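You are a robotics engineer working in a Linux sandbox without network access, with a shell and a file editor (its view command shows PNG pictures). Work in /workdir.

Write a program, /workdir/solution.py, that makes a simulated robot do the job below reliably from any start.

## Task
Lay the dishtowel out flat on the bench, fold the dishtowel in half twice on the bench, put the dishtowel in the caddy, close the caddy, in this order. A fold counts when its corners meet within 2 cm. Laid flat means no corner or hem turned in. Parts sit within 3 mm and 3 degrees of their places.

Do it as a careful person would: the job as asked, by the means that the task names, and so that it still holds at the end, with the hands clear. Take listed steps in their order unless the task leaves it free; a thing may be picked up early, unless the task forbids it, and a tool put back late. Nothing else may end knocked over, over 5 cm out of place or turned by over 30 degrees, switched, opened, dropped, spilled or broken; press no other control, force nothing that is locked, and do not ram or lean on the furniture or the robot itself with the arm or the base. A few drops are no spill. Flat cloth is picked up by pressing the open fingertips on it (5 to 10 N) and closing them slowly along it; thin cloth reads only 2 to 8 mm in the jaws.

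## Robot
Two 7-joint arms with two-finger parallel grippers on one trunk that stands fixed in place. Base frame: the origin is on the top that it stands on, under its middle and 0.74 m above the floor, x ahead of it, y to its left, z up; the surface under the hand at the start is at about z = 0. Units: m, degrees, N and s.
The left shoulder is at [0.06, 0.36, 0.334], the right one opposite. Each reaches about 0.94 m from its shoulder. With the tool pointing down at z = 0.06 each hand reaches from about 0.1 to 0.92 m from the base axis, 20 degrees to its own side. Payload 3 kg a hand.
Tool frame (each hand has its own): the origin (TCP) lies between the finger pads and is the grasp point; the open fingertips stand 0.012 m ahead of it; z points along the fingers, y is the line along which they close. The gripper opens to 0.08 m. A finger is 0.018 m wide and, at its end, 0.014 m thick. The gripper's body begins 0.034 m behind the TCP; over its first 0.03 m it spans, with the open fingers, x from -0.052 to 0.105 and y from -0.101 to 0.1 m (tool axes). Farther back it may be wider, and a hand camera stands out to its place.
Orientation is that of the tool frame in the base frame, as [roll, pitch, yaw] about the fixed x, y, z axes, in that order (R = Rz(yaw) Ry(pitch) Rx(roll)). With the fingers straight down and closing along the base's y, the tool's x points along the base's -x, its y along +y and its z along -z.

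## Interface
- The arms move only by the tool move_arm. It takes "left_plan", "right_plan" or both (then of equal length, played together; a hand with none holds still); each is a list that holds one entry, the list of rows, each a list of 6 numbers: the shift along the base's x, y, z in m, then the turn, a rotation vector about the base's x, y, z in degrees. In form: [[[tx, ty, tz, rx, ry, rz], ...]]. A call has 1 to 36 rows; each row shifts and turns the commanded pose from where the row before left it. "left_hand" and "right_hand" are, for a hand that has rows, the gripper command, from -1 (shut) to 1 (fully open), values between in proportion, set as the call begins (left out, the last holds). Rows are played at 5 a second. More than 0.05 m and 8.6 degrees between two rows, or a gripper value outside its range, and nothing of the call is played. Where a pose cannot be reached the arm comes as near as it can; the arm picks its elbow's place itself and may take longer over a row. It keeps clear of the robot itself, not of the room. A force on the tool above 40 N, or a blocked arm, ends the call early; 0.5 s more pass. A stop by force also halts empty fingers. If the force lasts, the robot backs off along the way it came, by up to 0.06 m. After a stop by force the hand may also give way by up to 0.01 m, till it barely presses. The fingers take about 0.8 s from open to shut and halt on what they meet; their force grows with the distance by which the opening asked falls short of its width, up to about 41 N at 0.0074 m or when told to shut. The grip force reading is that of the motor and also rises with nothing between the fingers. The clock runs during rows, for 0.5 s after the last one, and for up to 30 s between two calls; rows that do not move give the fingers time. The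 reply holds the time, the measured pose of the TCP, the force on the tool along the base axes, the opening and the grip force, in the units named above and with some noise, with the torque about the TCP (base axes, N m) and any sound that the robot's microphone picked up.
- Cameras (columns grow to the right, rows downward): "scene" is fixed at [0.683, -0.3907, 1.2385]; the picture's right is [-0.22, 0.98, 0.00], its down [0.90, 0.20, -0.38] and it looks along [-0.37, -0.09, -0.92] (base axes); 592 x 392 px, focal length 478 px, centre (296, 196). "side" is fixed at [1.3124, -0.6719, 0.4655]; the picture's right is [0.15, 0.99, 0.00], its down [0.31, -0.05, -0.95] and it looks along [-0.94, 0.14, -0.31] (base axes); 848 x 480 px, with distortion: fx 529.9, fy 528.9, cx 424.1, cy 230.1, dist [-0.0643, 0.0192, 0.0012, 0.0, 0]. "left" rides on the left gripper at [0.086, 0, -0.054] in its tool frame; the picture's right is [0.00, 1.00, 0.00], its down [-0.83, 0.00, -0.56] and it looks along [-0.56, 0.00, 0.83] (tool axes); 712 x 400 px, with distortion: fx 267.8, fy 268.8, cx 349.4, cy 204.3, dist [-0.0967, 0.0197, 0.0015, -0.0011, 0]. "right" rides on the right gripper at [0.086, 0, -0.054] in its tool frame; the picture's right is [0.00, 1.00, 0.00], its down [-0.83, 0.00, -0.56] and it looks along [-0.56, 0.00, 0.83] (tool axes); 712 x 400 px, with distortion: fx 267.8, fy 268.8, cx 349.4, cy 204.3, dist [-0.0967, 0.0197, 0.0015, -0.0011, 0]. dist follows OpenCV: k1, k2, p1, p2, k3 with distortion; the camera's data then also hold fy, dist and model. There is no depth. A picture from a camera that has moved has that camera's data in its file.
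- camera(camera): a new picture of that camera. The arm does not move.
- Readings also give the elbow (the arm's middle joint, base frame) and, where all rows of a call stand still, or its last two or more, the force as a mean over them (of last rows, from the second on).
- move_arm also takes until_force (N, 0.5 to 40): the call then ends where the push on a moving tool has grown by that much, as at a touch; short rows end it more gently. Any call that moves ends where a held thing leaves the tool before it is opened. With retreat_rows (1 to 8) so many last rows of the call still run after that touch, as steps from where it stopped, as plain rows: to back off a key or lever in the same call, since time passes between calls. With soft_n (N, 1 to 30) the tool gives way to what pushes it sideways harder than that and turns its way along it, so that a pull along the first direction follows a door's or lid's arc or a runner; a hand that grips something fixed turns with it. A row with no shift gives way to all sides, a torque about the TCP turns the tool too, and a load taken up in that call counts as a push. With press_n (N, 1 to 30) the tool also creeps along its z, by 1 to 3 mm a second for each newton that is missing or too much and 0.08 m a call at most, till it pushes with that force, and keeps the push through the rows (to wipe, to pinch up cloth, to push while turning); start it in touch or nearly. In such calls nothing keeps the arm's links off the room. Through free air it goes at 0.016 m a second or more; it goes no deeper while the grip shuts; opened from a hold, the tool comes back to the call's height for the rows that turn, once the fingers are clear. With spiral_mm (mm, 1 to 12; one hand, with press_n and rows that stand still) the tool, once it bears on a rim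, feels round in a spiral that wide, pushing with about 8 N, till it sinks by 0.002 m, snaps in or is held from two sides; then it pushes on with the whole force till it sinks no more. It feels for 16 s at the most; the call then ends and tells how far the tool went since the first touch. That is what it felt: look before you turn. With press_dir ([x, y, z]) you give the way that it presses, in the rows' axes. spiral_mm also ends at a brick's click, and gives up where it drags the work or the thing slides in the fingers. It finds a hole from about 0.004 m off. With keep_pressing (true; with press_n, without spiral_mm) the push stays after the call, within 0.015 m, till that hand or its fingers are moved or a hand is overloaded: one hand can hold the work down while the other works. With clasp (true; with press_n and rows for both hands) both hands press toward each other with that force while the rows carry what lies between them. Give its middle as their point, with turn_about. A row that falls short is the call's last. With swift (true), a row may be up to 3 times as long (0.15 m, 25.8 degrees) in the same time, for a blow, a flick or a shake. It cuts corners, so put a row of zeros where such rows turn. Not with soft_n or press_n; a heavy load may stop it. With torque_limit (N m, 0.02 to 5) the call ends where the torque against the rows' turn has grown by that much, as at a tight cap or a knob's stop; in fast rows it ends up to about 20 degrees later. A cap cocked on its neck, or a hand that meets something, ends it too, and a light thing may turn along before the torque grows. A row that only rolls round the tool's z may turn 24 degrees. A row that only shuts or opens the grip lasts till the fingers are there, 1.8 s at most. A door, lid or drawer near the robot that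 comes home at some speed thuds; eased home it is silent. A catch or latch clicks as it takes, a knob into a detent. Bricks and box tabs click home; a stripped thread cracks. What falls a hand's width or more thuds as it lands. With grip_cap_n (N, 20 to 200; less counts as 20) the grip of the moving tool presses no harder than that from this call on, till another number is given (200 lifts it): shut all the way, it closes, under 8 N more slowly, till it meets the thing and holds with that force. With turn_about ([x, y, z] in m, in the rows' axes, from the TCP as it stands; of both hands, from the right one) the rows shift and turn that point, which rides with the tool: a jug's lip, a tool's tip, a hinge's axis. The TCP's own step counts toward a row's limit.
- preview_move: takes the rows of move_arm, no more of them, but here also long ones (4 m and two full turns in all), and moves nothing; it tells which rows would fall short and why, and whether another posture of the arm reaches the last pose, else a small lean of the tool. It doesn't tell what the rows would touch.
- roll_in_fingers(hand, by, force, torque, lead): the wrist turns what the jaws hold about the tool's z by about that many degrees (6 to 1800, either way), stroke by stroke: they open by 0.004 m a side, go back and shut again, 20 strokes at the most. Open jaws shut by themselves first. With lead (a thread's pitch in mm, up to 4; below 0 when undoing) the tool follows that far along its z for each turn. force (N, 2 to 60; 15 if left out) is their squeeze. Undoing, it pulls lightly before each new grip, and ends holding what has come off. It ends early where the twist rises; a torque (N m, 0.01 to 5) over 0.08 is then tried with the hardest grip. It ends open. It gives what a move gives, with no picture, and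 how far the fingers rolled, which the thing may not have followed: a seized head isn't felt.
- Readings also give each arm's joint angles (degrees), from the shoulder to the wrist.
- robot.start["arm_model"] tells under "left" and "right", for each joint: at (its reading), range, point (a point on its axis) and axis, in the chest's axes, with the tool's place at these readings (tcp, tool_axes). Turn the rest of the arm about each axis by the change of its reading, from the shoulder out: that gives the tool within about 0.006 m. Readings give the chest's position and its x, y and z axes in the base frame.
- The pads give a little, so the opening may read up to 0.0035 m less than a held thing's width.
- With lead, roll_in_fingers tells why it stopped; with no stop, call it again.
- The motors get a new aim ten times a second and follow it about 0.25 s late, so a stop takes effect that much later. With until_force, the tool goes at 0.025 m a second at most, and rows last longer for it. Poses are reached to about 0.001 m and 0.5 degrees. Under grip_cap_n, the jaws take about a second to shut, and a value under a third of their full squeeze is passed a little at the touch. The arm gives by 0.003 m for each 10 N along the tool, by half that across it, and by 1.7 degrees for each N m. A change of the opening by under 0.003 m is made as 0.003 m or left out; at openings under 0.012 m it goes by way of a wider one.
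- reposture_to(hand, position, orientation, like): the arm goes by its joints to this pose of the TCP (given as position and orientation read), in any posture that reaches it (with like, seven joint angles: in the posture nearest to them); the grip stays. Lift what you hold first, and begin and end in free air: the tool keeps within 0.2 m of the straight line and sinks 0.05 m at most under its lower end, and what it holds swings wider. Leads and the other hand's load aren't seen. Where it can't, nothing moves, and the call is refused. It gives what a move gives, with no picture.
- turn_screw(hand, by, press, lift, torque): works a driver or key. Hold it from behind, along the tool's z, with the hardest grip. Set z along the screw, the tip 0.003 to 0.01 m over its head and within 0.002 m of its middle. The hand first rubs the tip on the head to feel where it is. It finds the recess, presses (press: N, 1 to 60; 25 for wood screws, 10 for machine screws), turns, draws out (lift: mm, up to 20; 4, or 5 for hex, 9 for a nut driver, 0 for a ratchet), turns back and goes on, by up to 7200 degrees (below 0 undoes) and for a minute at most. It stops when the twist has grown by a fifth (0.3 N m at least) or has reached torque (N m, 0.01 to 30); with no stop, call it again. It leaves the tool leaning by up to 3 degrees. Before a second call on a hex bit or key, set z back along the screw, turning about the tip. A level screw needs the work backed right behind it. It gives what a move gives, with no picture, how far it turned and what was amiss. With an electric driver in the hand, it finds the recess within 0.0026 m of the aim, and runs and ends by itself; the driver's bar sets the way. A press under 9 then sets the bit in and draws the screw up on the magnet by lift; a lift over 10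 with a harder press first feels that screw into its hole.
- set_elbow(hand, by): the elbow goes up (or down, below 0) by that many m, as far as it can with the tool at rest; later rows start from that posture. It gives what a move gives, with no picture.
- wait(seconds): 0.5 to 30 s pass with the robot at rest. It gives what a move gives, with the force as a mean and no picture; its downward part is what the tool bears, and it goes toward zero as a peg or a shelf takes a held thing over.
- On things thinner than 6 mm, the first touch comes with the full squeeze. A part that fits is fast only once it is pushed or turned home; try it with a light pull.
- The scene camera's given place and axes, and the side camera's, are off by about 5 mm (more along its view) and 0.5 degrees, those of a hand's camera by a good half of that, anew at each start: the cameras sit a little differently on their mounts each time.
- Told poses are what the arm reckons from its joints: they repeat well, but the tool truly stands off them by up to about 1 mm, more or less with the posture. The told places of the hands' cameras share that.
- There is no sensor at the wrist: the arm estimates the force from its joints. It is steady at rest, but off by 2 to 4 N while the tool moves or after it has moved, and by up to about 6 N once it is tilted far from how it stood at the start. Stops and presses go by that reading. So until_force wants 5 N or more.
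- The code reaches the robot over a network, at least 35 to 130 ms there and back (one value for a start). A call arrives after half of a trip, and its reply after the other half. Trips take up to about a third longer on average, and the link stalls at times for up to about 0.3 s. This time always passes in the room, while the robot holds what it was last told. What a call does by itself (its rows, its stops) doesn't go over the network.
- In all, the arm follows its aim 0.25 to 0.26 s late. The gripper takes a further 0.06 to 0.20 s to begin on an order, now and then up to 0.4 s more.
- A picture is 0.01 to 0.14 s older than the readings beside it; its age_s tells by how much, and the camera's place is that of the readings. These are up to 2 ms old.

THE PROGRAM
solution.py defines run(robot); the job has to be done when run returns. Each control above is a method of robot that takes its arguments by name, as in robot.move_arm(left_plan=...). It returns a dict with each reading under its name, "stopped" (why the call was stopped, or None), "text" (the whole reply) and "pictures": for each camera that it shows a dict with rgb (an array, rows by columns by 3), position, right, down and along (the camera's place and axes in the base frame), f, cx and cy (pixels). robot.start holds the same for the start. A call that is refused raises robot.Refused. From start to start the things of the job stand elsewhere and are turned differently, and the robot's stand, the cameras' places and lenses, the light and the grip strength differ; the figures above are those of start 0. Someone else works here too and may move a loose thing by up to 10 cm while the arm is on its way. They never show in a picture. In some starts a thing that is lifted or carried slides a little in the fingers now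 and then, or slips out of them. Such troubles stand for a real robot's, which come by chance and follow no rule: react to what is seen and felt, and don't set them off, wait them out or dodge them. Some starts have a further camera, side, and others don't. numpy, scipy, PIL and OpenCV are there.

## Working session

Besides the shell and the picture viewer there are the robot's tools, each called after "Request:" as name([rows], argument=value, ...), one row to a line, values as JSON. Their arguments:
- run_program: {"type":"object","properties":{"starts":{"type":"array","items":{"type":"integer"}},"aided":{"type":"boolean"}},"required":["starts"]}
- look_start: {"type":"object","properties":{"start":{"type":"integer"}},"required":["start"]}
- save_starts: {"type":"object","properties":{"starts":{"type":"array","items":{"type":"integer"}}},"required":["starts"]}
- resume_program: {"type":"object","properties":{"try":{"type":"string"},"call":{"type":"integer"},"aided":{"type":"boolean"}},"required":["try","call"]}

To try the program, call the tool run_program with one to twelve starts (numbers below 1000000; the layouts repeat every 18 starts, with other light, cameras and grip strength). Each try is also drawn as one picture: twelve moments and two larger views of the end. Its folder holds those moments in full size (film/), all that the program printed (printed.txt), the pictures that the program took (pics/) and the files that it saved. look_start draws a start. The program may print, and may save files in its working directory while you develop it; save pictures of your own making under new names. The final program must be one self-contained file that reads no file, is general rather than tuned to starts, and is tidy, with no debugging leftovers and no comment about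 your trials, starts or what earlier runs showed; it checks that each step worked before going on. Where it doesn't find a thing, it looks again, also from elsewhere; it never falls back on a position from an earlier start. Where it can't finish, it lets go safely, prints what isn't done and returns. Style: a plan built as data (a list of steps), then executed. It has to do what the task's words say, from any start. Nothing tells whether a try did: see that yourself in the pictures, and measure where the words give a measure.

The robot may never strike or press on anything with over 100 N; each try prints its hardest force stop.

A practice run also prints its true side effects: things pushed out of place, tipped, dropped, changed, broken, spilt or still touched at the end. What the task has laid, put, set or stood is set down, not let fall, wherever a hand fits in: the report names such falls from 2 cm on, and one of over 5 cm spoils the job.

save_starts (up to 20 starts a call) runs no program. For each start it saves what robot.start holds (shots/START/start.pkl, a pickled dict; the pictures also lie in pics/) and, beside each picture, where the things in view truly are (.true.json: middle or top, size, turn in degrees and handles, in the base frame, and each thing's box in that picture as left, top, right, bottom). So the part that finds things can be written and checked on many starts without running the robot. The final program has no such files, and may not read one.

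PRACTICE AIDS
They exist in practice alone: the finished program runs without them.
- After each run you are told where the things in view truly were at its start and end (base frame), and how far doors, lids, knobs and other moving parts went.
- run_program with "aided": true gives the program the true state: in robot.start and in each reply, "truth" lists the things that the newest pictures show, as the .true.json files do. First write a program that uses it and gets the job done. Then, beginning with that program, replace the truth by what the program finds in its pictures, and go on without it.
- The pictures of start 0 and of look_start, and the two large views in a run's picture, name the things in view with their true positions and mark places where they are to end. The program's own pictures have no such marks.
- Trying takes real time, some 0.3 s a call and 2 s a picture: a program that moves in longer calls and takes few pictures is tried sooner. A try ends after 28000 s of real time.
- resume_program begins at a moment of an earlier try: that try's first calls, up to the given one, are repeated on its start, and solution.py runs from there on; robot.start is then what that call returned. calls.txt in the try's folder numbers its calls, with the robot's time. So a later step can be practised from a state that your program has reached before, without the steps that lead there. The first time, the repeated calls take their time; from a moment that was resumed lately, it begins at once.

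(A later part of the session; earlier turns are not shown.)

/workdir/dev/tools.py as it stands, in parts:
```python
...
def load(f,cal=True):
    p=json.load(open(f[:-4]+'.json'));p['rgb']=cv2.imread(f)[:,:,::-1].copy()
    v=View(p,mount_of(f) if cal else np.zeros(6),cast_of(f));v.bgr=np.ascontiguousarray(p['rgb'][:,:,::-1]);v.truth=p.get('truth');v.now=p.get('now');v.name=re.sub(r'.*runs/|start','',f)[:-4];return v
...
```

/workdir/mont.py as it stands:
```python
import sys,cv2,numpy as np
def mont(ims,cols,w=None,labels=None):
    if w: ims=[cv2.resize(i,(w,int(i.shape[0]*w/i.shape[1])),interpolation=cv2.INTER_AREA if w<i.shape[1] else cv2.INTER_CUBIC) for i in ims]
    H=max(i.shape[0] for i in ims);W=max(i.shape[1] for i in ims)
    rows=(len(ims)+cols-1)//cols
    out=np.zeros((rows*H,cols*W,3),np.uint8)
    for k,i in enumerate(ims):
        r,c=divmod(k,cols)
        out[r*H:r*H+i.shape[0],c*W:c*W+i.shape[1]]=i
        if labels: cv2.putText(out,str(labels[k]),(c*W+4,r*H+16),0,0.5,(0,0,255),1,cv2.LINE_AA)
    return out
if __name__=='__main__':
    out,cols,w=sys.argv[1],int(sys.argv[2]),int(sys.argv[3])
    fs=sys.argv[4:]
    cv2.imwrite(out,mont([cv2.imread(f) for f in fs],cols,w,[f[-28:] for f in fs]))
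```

```bash
cd /workdir && for f in x1 x2 x3 x5; do echo "#### $f"; cat dev/$f.py; done; cat dev/corners.py; ls runs | sed 's/_start.*//' | uniq -c | tail -32 | tr '\n' ' '; nproc
```

```text
#### x1
def snap(job, tag, cam='scene'):
    job.arms.robot.camera(camera=cam); log_corners(tag)
V = {38: {}, 39: dict(gap=0.04, shift=0), 40: dict(inset=0.03, shift=0), 41: dict(shift=0, twist=0)}
def run(robot):
    job = preset(robot, 36); v = V[RUN]; log('NOTE', v)
    towel = job.find_towel(); log_corners('flat')
    centre, along = towel.oblong()[:2]
    front, grips = heading(bearing(along) - 90), {}
    for hand, sign in (("left", 1), ("right", -1)):
        middle = (towel.end(sign * along, front) + towel.end(sign * along, -front)) / 2
        grips[hand] = at(middle - sign * v.get('inset', .015) * along + v.get('shift', .005) * front, FINGERTIP + 1.5 * CLOTH, bearing(along) - 180 + v.get('twist', 3))
    job.pinch(grips, v.get('gap', .06))
    snap(job, 'pinched', 'left'); snap(job, 'pinched', 'right')
    span, left_y = apart(grips["left"].p, grips["right"].p), LEFT_END - 0.015
    ys = (("left", left_y), ("right", left_y - span))
    job.carry({hand: [at((x, y), z, -90) for x, z in CREASE_WAY[:2]] for hand, y in ys}, step=0.03)
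    snap(job, 'hanging', 'right'); snap(job, 'hanging', 'left'); side_picture()
    job.carry({hand: [at((x, y), z, -90) for x, z in CREASE_WAY[2:]] for hand, y in ys}, step=0.03)
    snap(job, 'laid', 'right'); side_picture()
    job.release(HANDS)
    job.towel_spot = WORK + [0.025, 0.0]
    job.find_folded(TOWEL / [1, 2], 2)
#### x2
def rel(tag):
    C = np.array(true()['own_corners']) * 1000
    log('REL', tag, C[3].round().astype(int).tolist(), [(C[i] - C[3]).round().astype(int).tolist() for i in (0, 1, 2)])
def snap(job, tag, cam='right'):
    job.arms.robot.camera(camera=cam); rel(tag)
W1 = [(-0.35, 0.05, -5), (-0.23, 0.11, 10), (-0.09, 0.115, 20), (-0.02, 0.10, 20), (0.05, 0.075, 20), (0.10, 0.05, 20), (0.10, 0.042, 20)]
W2 = [(-0.35, 0.07, -5), (-0.25, 0.15, 10), (-0.06, 0.17, 25), (0.0, 0.13, 25), (0.05, 0.085, 25), (0.10, 0.055, 25), (0.10, 0.048, 25)]
V = {47: dict(way=W1, out=0.01), 48: dict(way=W2, out=0.01), 49: dict(way=W1, out=0.018, gap=0.07, roll=-20)}
def run(robot):
    job = preset(robot, 36); v = V[RUN]; log('NOTE', v)
    caddy = job.boxes['caddy'] = Box(np.array([0.4009, -0.035]), -90.0); job.towel_spot = np.array([0.4016, -0.5338])
    packet = job.find_folded(TOWEL / 2, 4); rel('bench')
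    centre, along = packet.oblong()[:2]
    front, gap, roll = heading(bearing(along) - 90), v.get('gap', .06), v.get('roll', -12)
    spine = centre + ((packet.end(along, front) - centre) @ along) * along
    job.pinch({"right": at(spine - (gap / 2 - v.get('out', 0.003)) * along, 0.025, bearing(front), 0, roll)}, gap)
    way = [at(caddy.centre - shift * heading(caddy.yaw), z, caddy.yaw + 90, 0, r) for shift, z, r in v['way']]
    for a, b in ((0, 3), (3, 9)):
        job.carry({"right": way[a:b]}, step=0.02); snap(job, b, 'side')
    job.arms.move({'right': way[-1]._replace(p=way[-1].p - [0, .01, 0])}, gap=0.035)
    job.arms.rest(["right"], gap=0.035)
    job.arms.move({'right': at(way[-1].p - [0, .03, 0], 0.11)})
    job.towel_spot = caddy.centre
    job.find_folded(TOWEL / 2, 5); rel('in')
#### x3
def run(robot):
    job = preset(robot, 36)
    c = np.array([0.468, -0.635]) if RUN == 50 else np.array([0.47, -0.645])
    job.arms.rest(['right'], gap=0.08)
    for yaw, out, z, lean in ((135, 0.05, 0.06, 0), (135, 0.0, 0.10, 0), (135, -0.06, 0.12, -20), (90, 0.05, 0.06, 0), (160, 0.05, 0.06, 0), (135, 0.08, 0.03, 10)):
        job.arms.travel({'right': at(c - out * heading(yaw), z, yaw, lean)}); job.picture('right')
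    if RUN == 51:
        c = np.array([0.47, -0.24])
        for yaw, out, z, lean in ((180, 0.05, 0.06, 0), (200, 0.05, 0.06, 0), (200, 0.08, 0.03, 10)):
            job.arms.travel({'right': at(c - out * heading(yaw), 0.11, yaw, lean)});  job.arms.move({'right': at(c - out * heading(yaw), z, yaw, lean)}); job.picture('right')
#### x5
def run(robot):
    job = preset(robot, 58); a = job.arms
    log('NOTE', a.now['right_joint angles'], a.now['right_elbow'])
    a.call('set_elbow', hand='right', by=0.3); log('NOTE', a.now['right_joint angles'], a.now['right_elbow'], a.now['text'][-200:])
    job.take_tip(); log('NOTE', a.now['right_joint angles'], a.now['right_elbow'])
    job.stretch_and_lay(DIAGONAL_WAYS[True], 0.36, (0, 0))
    for h in HANDS: a.call('set_elbow', hand=h, by=0.3); log('NOTE', a.now[h + '_joint angles'], a.now[h + '_elbow'])
import sys,re,glob,json,numpy as np
for run in sys.argv[1:]:
  for d in sorted(glob.glob(f'/workdir/runs/{run}_start*'),key=lambda d:int(d.split('start')[-1])):
    order=None
    for l in open(d+'/log.txt'):
        m=re.match(r'TRUE folded (\d) (\[\[.*?\]\])',l)
        if not m: continue
        C=np.array(json.loads(m[2]))
        if m[1]=='2':
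            o=np.argsort(C[:,1]); r=o[:2][np.argsort(C[o[:2],2])]; lf=o[2:][np.argsort(C[o[2:],2])]
            order=[r[0],r[1],lf[1],lf[0]]
            print(d.split('start')[-1],'strip R',(C[r[1]]-C[r[0]])[:2],'L',(C[lf[1]]-C[lf[0]])[:2])
        elif order is not None:
            P=C[order]; print('    ',m[1],'base',P[0],' '.join(str((p-P[0]).tolist()).replace(' ','') for p in P[1:]),'spread %.0f'%np.linalg.norm(P[:,None,:2]-P[:,:2],axis=2).max(), '3d %.0f'%np.linalg.norm(P[:,None]-P,axis=2).max())
      1 029       1 030       1 031       1 032       1 033       4 034      12 035      12 036       1 037       1 038       1 039       1 040       1 041       1 042       1 043       1 044       1 045       1 046       1 047       1 048       1 049       1 050       1 051      12 052       1 053       1 054       1 055       1 056       1 057      12 058       1 059      12 060 2
```

```bash
cd /workdir && for r in 042 043 044 045 046 047 048 049; do grep -hE '^(NOTE|REL)' runs/${r}_*/log.txt | cut -c1-200; echo; done; python3 dev/corners.py 058 | cut -c1-150
```

```text
NOTE {}
REL bench [466, -631, 3] [[1, -6, 4], [7, -9, 8], [0, 1, 25]]
REL pinched [464, -624, 3] [[1, -5, 4], [7, -8, 8], [1, 5, 24]]
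REL 1 [462, -544, 3] [[1, -5, 4], [7, -8, 8], [2, 5, 24]]
REL 2 [460, -392, 3] [[1, -5, 4], [7, -8, 8], [2, 4, 24]]
REL 3 [461, -259, 3] [[1, -5, 4], [7, -8, 9], [2, 4, 23]]
REL 5 [465, -158, 17] [[0, 0, 8], [3, 0, 19], [1, 12, 24]]
REL 9 [465, -125, 7] [[0, 1, 5], [4, 0, 11], [1, 14, 24]]
REL in [465, -125, 7] [[0, 1, 5], [4, 0, 11], [2, 14, 24]]

NOTE {'way': [(-0.35, 0.07), (-0.25, 0.15), (-0.06, 0.17), (0.0, 0.13), (0.05, 0.08), (0.075, 0.05), (0.082, 0.034)]}
REL bench [466, -631, 3] [[1, -6, 4], [7, -9, 8], [0, 1, 25]]
REL pinched [465, -624, 3] [[1, -6, 4], [7, -8, 8], [2, 5, 24]]
REL 1 [470, -533, 3] [[1, -6, 4], [7, -8, 8], [1, 5, 25]]
REL 2 [473, -347, 3] [[2, -5, 3], [8, -7, 7], [3, 1, 22]]
REL 3 [467, -171, 7] [[2, -9, 8], [9, -19, 18], [11, -25, 45]]
REL 5 [477, -137, 7] [[2, -2, 5], [6, -1, 10], [6, 14, 24]]
REL 9 [474, -120, 7] [[1, -1, 5], [6, 1, 10], [5, 16, 24]]
REL in [474, -120, 7] [[1, -1, 5], [6, 1, 10], [6, 16, 24]]

NOTE {'gap': 0.04}
REL bench [466, -631, 3] [[1, -6, 4], [7, -9, 8], [0, 1, 25]]
REL pinched [464, -627, 3] [[1, -6, 4], [7, -9, 8], [1, 3, 24]]
REL 1 [458, -559, 3] [[1, -5, 4], [6, -8, 8], [1, 4, 24]]
REL 2 [454, -406, 3] [[1, -6, 4], [7, -8, 8], [1, 4, 25]]
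REL 3 [450, -281, 3] [[1, -6, 4], [6, -8, 9], [3, 5, 24]]
REL 5 [455, -158, 47] [[0, 5, -3], [2, 4, 10], [1, 18, 11]]
REL 9 [456, -157, 7] [[0, 17, 6], [2, 15, 11], [1, 30, 24]]
REL in [456, -157, 7] [[0, 17, 6], [2, 15, 11], [2, 29, 24]]

NOTE {'out': 0.012}
REL bench [466, -631, 3] [[1, -6, 4], [7, -9, 8], [0, 1, 25]]
REL pinched [464, -613, 3] [[1, -5, 4], [7, -8, 8], [1, 3, 25]]
REL 1 [467, -539, 3] [[1, -5, 4], [7, -8, 8], [1, 3, 25]]
REL 2 [471, -384, 3] [[1, -6, 4], [7, -8, 8], [1, 1, 25]]
REL 3 [470, -251, 3] [[1, -6, 4], [7, -8, 8], [2, 1, 23]]
REL 5 [467, -156, 7] [[0, -1, 6], [7, -2, 17], [4, 9, 29]]
REL 9 [466, -120, 7] [[0, -1, 5], [7, -1, 10], [5, 11, 24]]
REL in [466, -120, 7] [[0, -1, 5], [8, -1, 10], [7, 13, 24]]

NOTE {'out': -0.015, 'roll': 0}
REL bench [466, -631, 3] [[1, -6, 4], [7, -9, 8], [0, 1, 25]]
REL pinched [464, -622, 3] [[1, -6, 4], [7, -9, 8], [1, 2, 24]]
REL 1 [465, -528, 3] [[1, -5, 4], [8, -7, 9], [1, 5, 24]]
REL 2 [467, -378, 3] [[1, -2, 5], [7, -4, 9], [2, 6, 24]]
REL 3 [468, -249, 3] [[2, 1, 5], [8, 0, 10], [3, 8, 24]]
REL 5 [449, -158, 49] [[20, 15, -36], [27, 15, -32], [25, 28, -18]]
REL 9 [439, -158, 37] [[30, 49, -25], [37, 51, -22], [35, 65, -7]]
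REL in [439, -158, 37] [[30, 49, -26], [37, 50, -22], [35, 64, -7]]

NOTE {'way': [(-0.35, 0.05, -5), (-0.23, 0.11, 10), (-0.09, 0.115, 20), (-0.02, 0.1, 20), (0.05, 0.075, 20), (0.1, 0.05, 20), (0.1, 0.042, 20)], 'out': 0.01}
REL bench [466, -631, 3] [[1, -6, 4], [7, -9, 8], [0, 1, 25]]
REL 3 [468, -240, 3] [[2, -6, 4], [8, -8, 8], [4, -3, 22]]
REL 9 [469, -102, 7] [[1, 14, 6], [6, 11, 10], [1, 17, 23]]
REL in [469, -102, 7] [[1, 13, 6], [6, 10, 10], [1, 17, 24]]

NOTE {'way': [(-0.35, 0.07, -5), (-0.25, 0.15, 10), (-0.06, 0.17, 25), (0.0, 0.13, 25), (0.05, 0.085, 25), (0.1, 0.055, 25), (0.1, 0.048, 25)], 'out': 0.01}
REL bench [466, -631, 3] [[1, -6, 4], [7, -9, 8], [0, 1, 25]]
REL 3 [465, -181, 6] [[4, -3, 22], [11, -7, 26], [9, -17, 48]]
REL 9 [469, -100, 7] [[3, 17, 5], [9, 12, 9], [5, 20, 24]]
REL in [469, -100, 7] [[3, 16, 5], [9, 12, 9], [5, 20, 24]]

NOTE {'way': [(-0.35, 0.05, -5), (-0.23, 0.11, 10), (-0.09, 0.115, 20), (-0.02, 0.1, 20), (0.05, 0.075, 20), (0.1, 0.05, 20), (0.1, 0.042, 20)], 'out': 0.018, 'gap': 0.07, 'roll': -20}
REL bench [466, -631, 3] [[1, -6, 4], [7, -9, 8], [0, 1, 25]]
REL 3 [469, -265, 3] [[1, -6, 4], [7, -1, 7], [1, 9, 24]]
REL 9 [471, -109, 7] [[-2, -6, 5], [3, 2, 9], [0, 12, 24]]
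REL in [471, -109, 7] [[-2, -6, 5], [3, 2, 9], [0, 11, 25]]

124 strip R [ 5 -5] L [ 8 -9]
     4 base [ 453 -621    3] [6,-5,5] [12,-4,10] [5,3,22] spread 13 3d 23
     5 base [454 -30   7] [5,0,6] [11,3,10] [11,18,20] spread 21 3d 29
125 strip R [ 5 -5] L [ 4 -9]
     4 base [ 455 -619    3] [5,-5,5] [9,-9,10] [10,1,19] spread 13 3d 21
     5 base [453 -31   7] [8,2,5] [11,2,11] [16,16,19] spread 23 3d 30
126 strip R [ 4 -5] L [ 2 -4]
     4 base [ 455 -622    4] [4,-5,6] [2,-11,11] [0,-4,22] spread 11 3d 22
     5 base [452 -31   9] [4,2,6] [0,0,12] [1,14,22] spread 14 3d 26
127 strip R [ 4 -4] L [ 4 -8]
     4 base [ 452 -626    3] [5,-3,4] [9,-6,9] [5,2,22] spread 11 3d 23
     5 base [455 -28   7] [6,1,4] [8,2,9] [9,16,20] spread 18 3d 27
128 strip R [ 5 -5] L [ 5 -8]
     4 base [ 454 -624    3] [5,-4,5] [5,-7,10] [4,2,22] spread 9 3d 22
     5 base [453 -28   7] [4,2,4] [4,0,10] [6,14,21] spread 15 3d 26
129 strip R [ 6 -2] L [ 7 -6]
     4 base [ 454 -626    3] [7,-1,5] [3,-11,7] [2,0,22] spread 11 3d 22
     5 base [451 -29   7] [7,3,4] [2,-2,10] [4,13,22] spread 15 3d 26
130 strip R [-7 -4] L [-5 -4]
     4 base [ 466 -621    3] [-7,-4,7] [-10,-12,15] [0,-1,24] spread 16 3d 24
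     5 base [456 -32   7] [-6,4,8] [-7,3,16] [2,15,22] spread 15 3d 27
131 strip R [-8 -3] L [-7 -4]
     4 base [ 464 -619    3] [-7,-4,4] [-9,-11,11] [-5,71,39] spread 82 3d 87
131 strip R [3 4] L [-8  2]
     4 base [ 459 -618    3] [4,3,6] [-4,-7,11] [7,17,24] spread 26 3d 30
132 strip R [ 6 -2] L [ 6 -6]
     4 base [ 454 -621    3] [6,-2,4] [14,-3,9] [5,6,21] spread 14 3d 22
     5 base [450 -33   7] [7,2,4] [11,0,9] [8,16,20] spread 18 3d 27
133 strip R [ 5 -5] L [  8 -10]
     4 base [ 454 -622    3] [5,-4,5] [9,-8,9] [3,0,24] spread 12 3d 24
     5 base [448 -34   7] [5,3,4] [6,1,10] [5,14,24] spread 15 3d 28
134 strip R [ 7 -5] L [  4 -11]
     4 base [ 453 -619    3] [6,-5,4] [10,-6,10] [11,2,22] spread 12 3d 25
     5 base [457 -28   7] [7,2,4] [11,4,9] [16,18,20] spread 24 3d 31
135 strip R [ 4 -3] L [ 7 -7]
     4 base [ 454 -622    3] [4,-2,5] [7,-8,9] [3,2,23] spread 11 3d 23
     5 base [459 -24   7] [6,3,4] [9,2,10] [9,16,21] spread 18 3d 28
```

```bash
cd /workdir && ls runs/050_*/ runs/051_*/ | head -60; python3 mont.py m1.png 3 640 $(ls runs/050_*/v*_right.png | head -6)
```

```text
runs/050_start109/:
calls.txt
film
film.png
log.txt
pics
printed.txt
solution.py
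v003_right.json
v003_right.png
v006_right.json
v006_right.png
v008_right.json
v008_right.png
v010_right.json
v010_right.png
v013_right.json
v013_right.png
v016_right.json
v016_right.png

runs/051_start109/:
calls.txt
film
film.png
log.txt
pics
printed.txt
solution.py
v003_right.json
v003_right.png
v006_right.json
v006_right.png
v008_right.json
v008_right.png
v010_right.json
v010_right.png
v013_right.json
v013_right.png
v016_right.json
v016_right.png
v021_right.json
v021_right.png
v025_right.json
v025_right.png
v029_right.json
v029_right.png
```

View /workdir/m1.png

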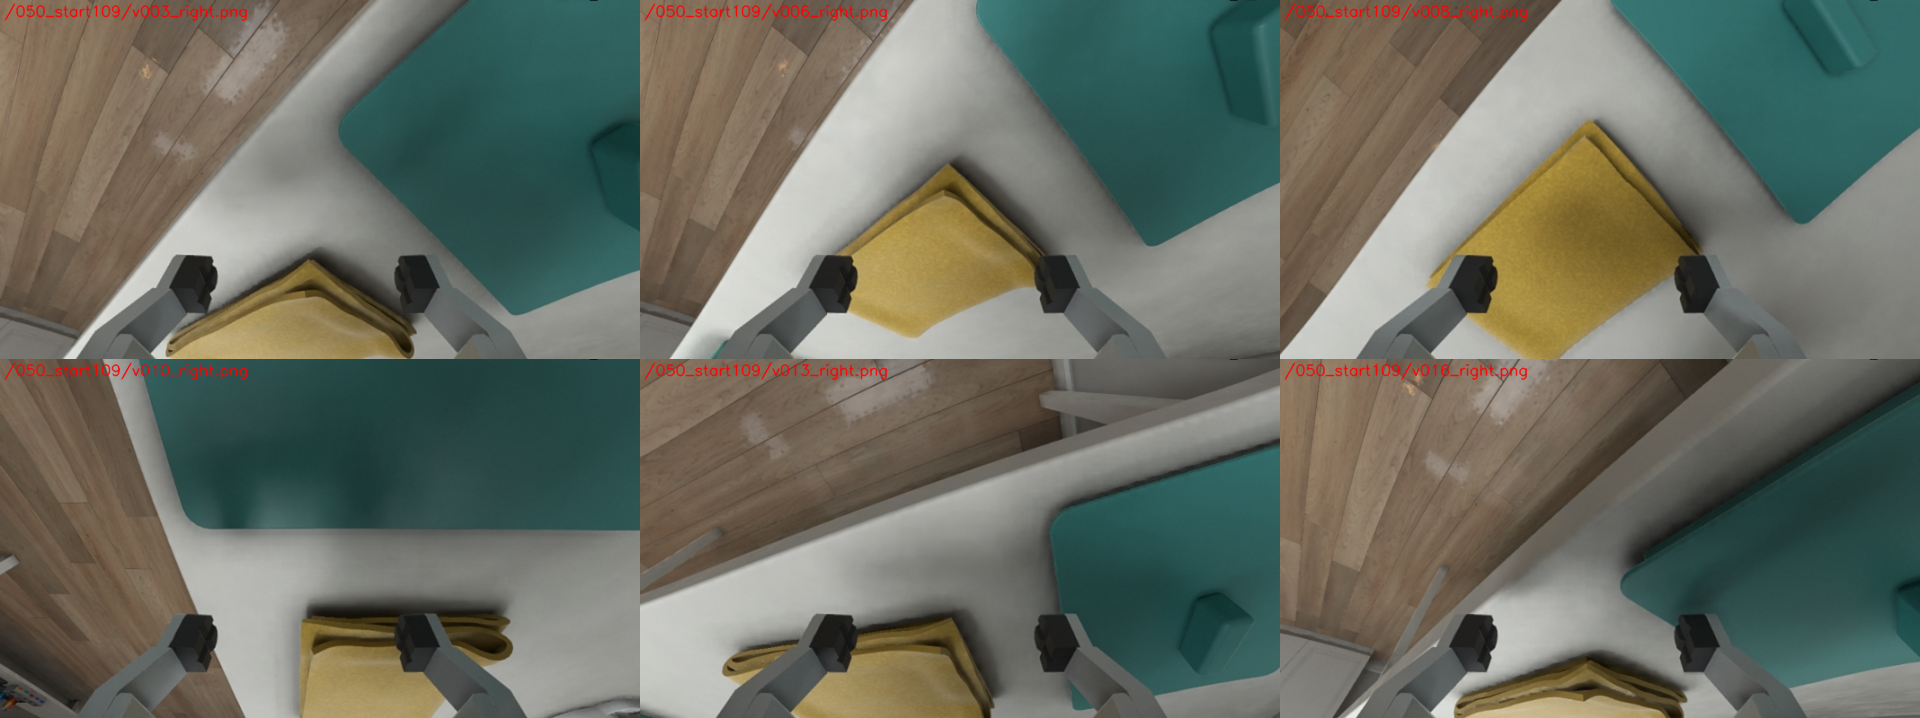

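```bash
cd /workdir && grep -h '^TRUE folded' runs/058_start12[4-9]/log.txt runs/058_start13[0-5]/log.txt | cut -c1-140; cat runs/060_start142/printed.txt | tail -20; python3 - <<'E'
import json
t=json.load(open('/workdir/runs/058_start126/'+sorted(__import__('glob').glob('/workdir/runs/058_start126/v*right.json'))[-6].split('/')[-1]))['truth']
print(json.dumps(t)[:2500])
E
```

```text
TRUE folded 2 [[453, -219, 3], [452, -636, 3], [457, -641, 13], [461, -228, 12]] 0.5 0.025
TRUE folded 4 [[458, -618, 25], [453, -621, 3], [459, -626, 8], [465, -625, 13]] 0.26 0.036
TRUE folded 5 [[465, -12, 27], [454, -30, 7], [459, -30, 13], [465, -27, 17]] 0.26 0.039
TRUE folded 2 [[458, -638, 11], [461, -227, 14], [457, -218, 3], [453, -633, 3]] 0.49 0.032
TRUE folded 4 [[460, -624, 8], [464, -628, 13], [465, -618, 22], [455, -619, 3]] 0.26 0.038
TRUE folded 5 [[461, -29, 12], [464, -29, 18], [469, -15, 26], [453, -31, 7]] 0.27 0.041
TRUE folded 2 [[462, -225, 14], [459, -637, 14], [455, -632, 7], [460, -221, 3]] 0.5 0.017
TRUE folded 4 [[457, -633, 15], [459, -627, 10], [455, -622, 4], [455, -626, 26]] 0.26 0.032
TRUE folded 5 [[452, -31, 21], [456, -29, 15], [452, -31, 9], [453, -17, 31]] 0.25 0.034
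TRUE folded 2 [[454, -639, 8], [459, -228, 19], [455, -220, 3], [450, -635, 3]] 0.5 0.026
TRUE folded 4 [[457, -629, 7], [461, -632, 12], [457, -624, 25], [452, -626, 3]] 0.27 0.04
TRUE folded 5 [[461, -27, 11], [463, -26, 16], [464, -12, 27], [455, -28, 7]] 0.25 0.041
TRUE folded 2 [[458, -640, 8], [461, -227, 15], [456, -219, 4], [453, -635, 3]] 0.5 0.03
TRUE folded 4 [[459, -628, 8], [459, -631, 13], [458, -622, 25], [454, -624, 3]] 0.27 0.038
TRUE folded 5 [[457, -26, 11], [457, -28, 17], [459, -14, 28], [453, -28, 7]] 0.25 0.039
TRUE folded 2 [[458, -638, 7], [461, -226, 12], [454, -220, 4], [452, -636, 3]] 0.5 0.028
TRUE folded 4 [[461, -627, 8], [457, -637, 10], [456, -626, 25], [454, -626, 3]] 0.26 0.04
TRUE folded 5 [[458, -26, 11], [453, -31, 17], [455, -16, 29], [451, -29, 7]] 0.26 0.04
TRUE folded 2 [[464, -632, 3], [458, -217, 3], [453, -221, 9], [457, -636, 11]] 0.5 0.017
TRUE folded 4 [[466, -621, 3], [466, -622, 27], [456, -633, 18], [459, -625, 10]] 0.27 0.037
TRUE folded 5 [[456, -32, 7], [458, -17, 29], [449, -29, 23], [450, -28, 15]] 0.26 0.041
TRUE folded 2 [[463, -633, 3], [463, -219, 3], [456, -223, 11], [455, -636, 7]] 0.5 0.017
TRUE folded 4 [[464, -619, 3], [459, -548, 42], [455, -630, 14], [457, -623, 7]] 0.26 0.056
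TRUE folded 2 [[458, -638, 3], [461, -222, 3], [453, -220, 13], [461, -634, 9]] 0.5 0.017
TRUE folded 4 [[459, -618, 3], [466, -601, 27], [455, -625, 14], [463, -615, 9]] 0.27 0.04
TRUE folded 2 [[458, -636, 8], [460, -224, 16], [454, -218, 3], [452, -634, 3]] 0.49 0.024
TRUE folded 4 [[460, -623, 7], [468, -624, 12], [459, -615, 24], [454, -621, 3]] 0.27 0.04
TRUE folded 5 [[457, -31, 11], [461, -33, 16], [458, -17, 27], [450, -33, 7]] 0.25 0.039
TRUE folded 2 [[458, -638, 8], [462, -226, 13], [454, -216, 4], [453, -633, 3]] 0.5 0.026
TRUE folded 4 [[459, -626, 8], [463, -630, 12], [457, -622, 27], [454, -622, 3]] 0.27 0.036
TRUE folded 5 [[453, -31, 11], [454, -33, 17], [453, -20, 31], [448, -34, 7]] 0.25 0.037
TRUE folded 2 [[458, -635, 7], [458, -225, 15], [454, -214, 3], [451, -630, 3]] 0.49 0.031
TRUE folded 4 [[459, -624, 7], [463, -625, 13], [464, -617, 25], [453, -619, 3]] 0.26 0.036
TRUE folded 5 [[464, -26, 11], [468, -24, 16], [473, -10, 27], [457, -28, 7]] 0.26 0.041
TRUE folded 2 [[456, -638, 10], [461, -226, 14], [454, -219, 3], [452, -635, 3]] 0.49 0.029
TRUE folded 4 [[458, -624, 8], [461, -630, 12], [457, -620, 26], [454, -622, 3]] 0.27 0.038
TRUE folded 5 [[465, -21, 11], [468, -22, 17], [468, -8, 28], [459, -24, 7]] 0.26 0.041
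[{"name": "dishtowel", "centre": [0.39, 0.075, 0.016], "corners": [[0.461, 0.172, 0.011], [0.319, 0.169, 0.018], [0.312, -0.025, 0.01], [0.456, -0.029, 0.015]], "top_z": 0.034, "own_corners": [[0.452, -0.031, 0.021], [0.456, -0.029, 0.015], [0.452, -0.031, 0.009], [0.453, -0.017, 0.031]], "lies_open": 0.25}, {"name": "bench", "top": [0.152, -0.335, 0.0], "size": [1.49, 0.78], "yaw": 90.0}, {"name": "towel box", "top": [0.391, 0.06, 0.004], "size": [0.194, 0.254], "yaw": 0.0}, {"name": "caddy lid", "centre": [0.385, -0.894, 0.018], "size": [0.2, 0.26, 0.036], "yaw": 159.0, "tilt": 0, "foot_top_z": [0.0, 0.036]}, {"name": "caddy", "centre": [0.391, 0.06, 0.028], "size": [0.2, 0.26, 0.055], "yaw": 0.0, "tilt": 0, "foot_top_z": [0.0, 0.055]}]
```

```bash
cd /workdir && ./lg 060_start140 170 | sed -n '/^\[20[0-9] /,/^\[236 /p' | grep -v shape; echo; ./lg 060_start145 170 | sed -n '/^\[21[2-9] /,/^\[243 /p' | grep -v shape
```

```text
[200 t=400.4] L[0.481,0.399,0.3] F1.0 g30.0/0 j-36,57  
[201 t=403.8] R[0.381,-0.039,0.3] F0.9 g40.6/0 j22,76  
[202 t=403.8] pic right
BOX caddy [0.3396,-0.0382] -0.1322
[203 t=407.4] R[0.42,-0.55,0.3] F1.1 g40.6/0 j-13,56  
[204 t=410.8] L[0.339,0.061,0.119] F-0.2 g30.0/0 j-6,34 
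[205 t=411.6] L[0.34,0.06,0.077] F-0.1 g30.0/0 j-8,28  
[206 t=413.4] L[0.3399,0.06,0.0468] F1.7 g30.0/0 j-6,24 until_force=6 
[207 t=414.7] L[0.34,0.06,0.047] F0.8 g3.0/39 j-6,24 
[208 t=415.5] L[0.342,0.059,0.048] F-0.7 g3.0/39 j-6,24  
[209 t=416.7] L[0.342,0.059,0.048] F0.8 g30.0/0 j-6,24 
[210 t=417.7] L[0.342,0.059,0.11] F-0.7 g30.0/0 j-9,33  
[211 t=420.4] L[0.48,0.4,0.3] F-0.1 g30.0/0 j-36,57  
[212 t=423.7] R[0.382,-0.039,0.3] F2.8 g40.6/0 j24,76  
[213 t=423.7] pic right
BOX caddy [0.3415,-0.0386] -0.1573
[214 t=429.7] R[0.44,-0.809,0.301] F0.0 g40.6/0 j-16,80  
[215 t=429.7] pic right
BOX lid [0.3995,-0.8096] 0.389
[216 t=432.3] R[0.399,-0.81,0.12] F0.2 g50.5/0 j-12,34 
[217 t=433.3] R[0.4,-0.81,0.057] F-0.6 g50.5/0 j-10,28  
[218 t=435.1] R[0.399,-0.8093,0.0292] F1.1 g50.5/0 j-9,24 until_force=6 
[219 t=436.4] R[0.399,-0.809,0.029] F0.8 g17.8/39 j-9,24 
[220 t=443.2] R[0.34,-0.038,0.102] F-0.9 g17.5/39 j3,21  
[221 t=444.2] R[0.342,-0.039,0.092] F7.3 g17.5/39 j3,20  
[222 t=445.2] R[0.3417,-0.0386,0.0925] F1.0 g17.5/39 j3,20 until_force=6 TOUCH
LID height 16.1
[223 t=453.0] R[0.4,-0.81,0.044] F14.9 g17.5/40 j-7,26  
[224 t=454.1] R[0.3994,-0.8099,0.0441] F2.5 g17.5/39 j-7,26 until_force=6 TOUCH
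[225 t=455.3] R[0.399,-0.809,0.044] F2.0 g50.5/0 j-7,26 
[226 t=456.5] R[0.398,-0.809,0.14] F0.5 g50.5/0 j-9,36  
TROUBLE Trouble the lid does not go into its seat
STEP put the caddy back and close it
[227 t=461.7] R[0.402,-0.04,0.27] F1.4 g50.5/0 j25,72  
[228 t=461.7] pic right
[229 t=462.7] R[0.382,-0.039,0.3] F1.4 g50.5/0 j25,75  
[230 t=462.7] pic right
BOX caddy [0.3415,-0.0385] -0.1782
[231 t=467.9] R[0.44,-0.81,0.299] F0.8 g50.5/0 j-15,80  
[232 t=467.9] pic right
BOX lid [0.3994,-0.8095] 0.1631
[233 t=469.9] R[0.399,-0.81,0.121] F0.4 g50.5/0 j-9,34 
[234 t=470.9] R[0.399,-0.81,0.056] F1.9 g50.5/0 j-6,27  
[235 t=472.8] R[0.3999,-0.8092,0.0287] F0.8 g50.5/0 j-6,25 until_force=6 
[236 t=474.5] R[0.4,-0.809,0.029] F0.1 g17.8/39 j-6,24 

[212 t=423.6] L[0.343,0.158,0.11] F-1.5 g30.0/0 j35,31  
[213 t=426.1] L[0.48,0.4,0.3] F-0.9 g30.0/0 j6,55  
[214 t=430.1] R[0.382,0.06,0.301] F1.2 g39.6/0 j25,76  
[215 t=430.1] pic right
BOX caddy [0.3414,0.0576] -0.5279
[216 t=435.8] R[0.44,-0.811,0.3] F0.8 g39.6/0 j-16,80  
[217 t=435.8] pic right
BOX lid [0.3996,-0.81] 0.2118
[218 t=437.6] R[0.4,-0.81,0.12] F0.6 g49.6/0 j-10,34 
[219 t=439.3] R[0.399,-0.809,0.056] F0.7 g49.6/0 j-8,27  
[220 t=441.2] R[0.4,-0.8104,0.0296] F0.8 g49.6/0 j-7,25 until_force=6 
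[221 t=442.4] R[0.4,-0.81,0.03] F0.6 g18.0/27 j-7,25 
[222 t=449.7] R[0.341,0.057,0.102] F-0.4 g17.6/27 j-2,27  
[223 t=450.7] R[0.342,0.058,0.089] F-1.4 g17.6/27 j-2,26  
[224 t=451.9] R[0.3424,0.0581,0.089] F-1.6 g17.6/27 j-2,26 until_force=6 TOUCH
LID height 12.4
[225 t=455.6] R[0.402,-0.19,0.042] F-1.3 g17.6/27 j-6,8  STOP in row 16 (right hand): the force on the tool passed its limit at 4 stops so far: 1,the hardest at 40 N
    joints [34.9,14.9,-5.7,157.5,11.4,7.5,18.4]
TROUBLE Trouble stopped in row 16 (right hand): the force on the tool passed its limit at 40 N (the readings are from after the stop); the commanded pose is now the measu
[226 t=456.6] R[0.4015,-0.1896,0.0423] F-2.0 g17.6/27 j-6,8 until_force=5 TOUCH
[227 t=457.7] R[0.402,-0.19,0.042] F0.2 g39.6/0 j-6,8  stops so far: 1,the hardest at 40 N
[228 t=458.7] R[0.402,-0.19,0.11] F0.3 g39.6/0 j-13,20   stops so far: 1,the hardest at 40 N
STEP put the caddy back and close it
[229 t=461.0] R[0.401,0.06,0.27] F0.5 g39.6/0 j-1,74   stops so far: 1,the hardest at 40 N
[230 t=461.0] pic right
[231 t=461.9] R[0.382,0.057,0.3] F0.5 g39.6/0 j-1,76   stops so far: 1,the hardest at 40 N
[232 t=461.9] pic right
BOX caddy [0.3416,0.0577] -0.5107
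[233 t=467.5] R[0.439,-0.81,0.3] F1.4 g39.6/0 j-39,79   stops so far: 1,the hardest at 40 N
[234 t=467.5] pic right
[235 t=471.0] R[0.451,-0.301,0.33] F0.5 g39.6/0 j-16,84   stops so far: 1,the hardest at 40 N
[236 t=471.0] pic right
[237 t=472.4] R[0.44,-0.191,0.3] F0.6 g39.6/0 j-9,79   stops so far: 1,the hardest at 40 N
[238 t=472.4] pic right
BOX lid [0.3999,-0.19] -0.1394
[239 t=474.1] R[0.401,-0.191,0.119] F2.4 g49.6/0 j-3,22  stops so far: 1,the hardest at 40 N
[240 t=475.1] R[0.399,-0.19,0.058] F1.1 g49.6/0 j-2,10   stops so far: 1,the hardest at 40 N
[241 t=476.8] R[0.4002,-0.19,0.0287] F1.5 g49.6/0 j-2,5 until_force=6  stops so far: 1,the hardest at 40 N
[242 t=478.0] R[0.4,-0.19,0.029] F1.2 g18.0/27 j-2,5  stops so far: 1,the hardest at 40 N
[243 t=481.4] R[0.342,0.058,0.102] F0.3 g18.0/27 j4,27   stops so far: 1,the hardest at 40 N
```

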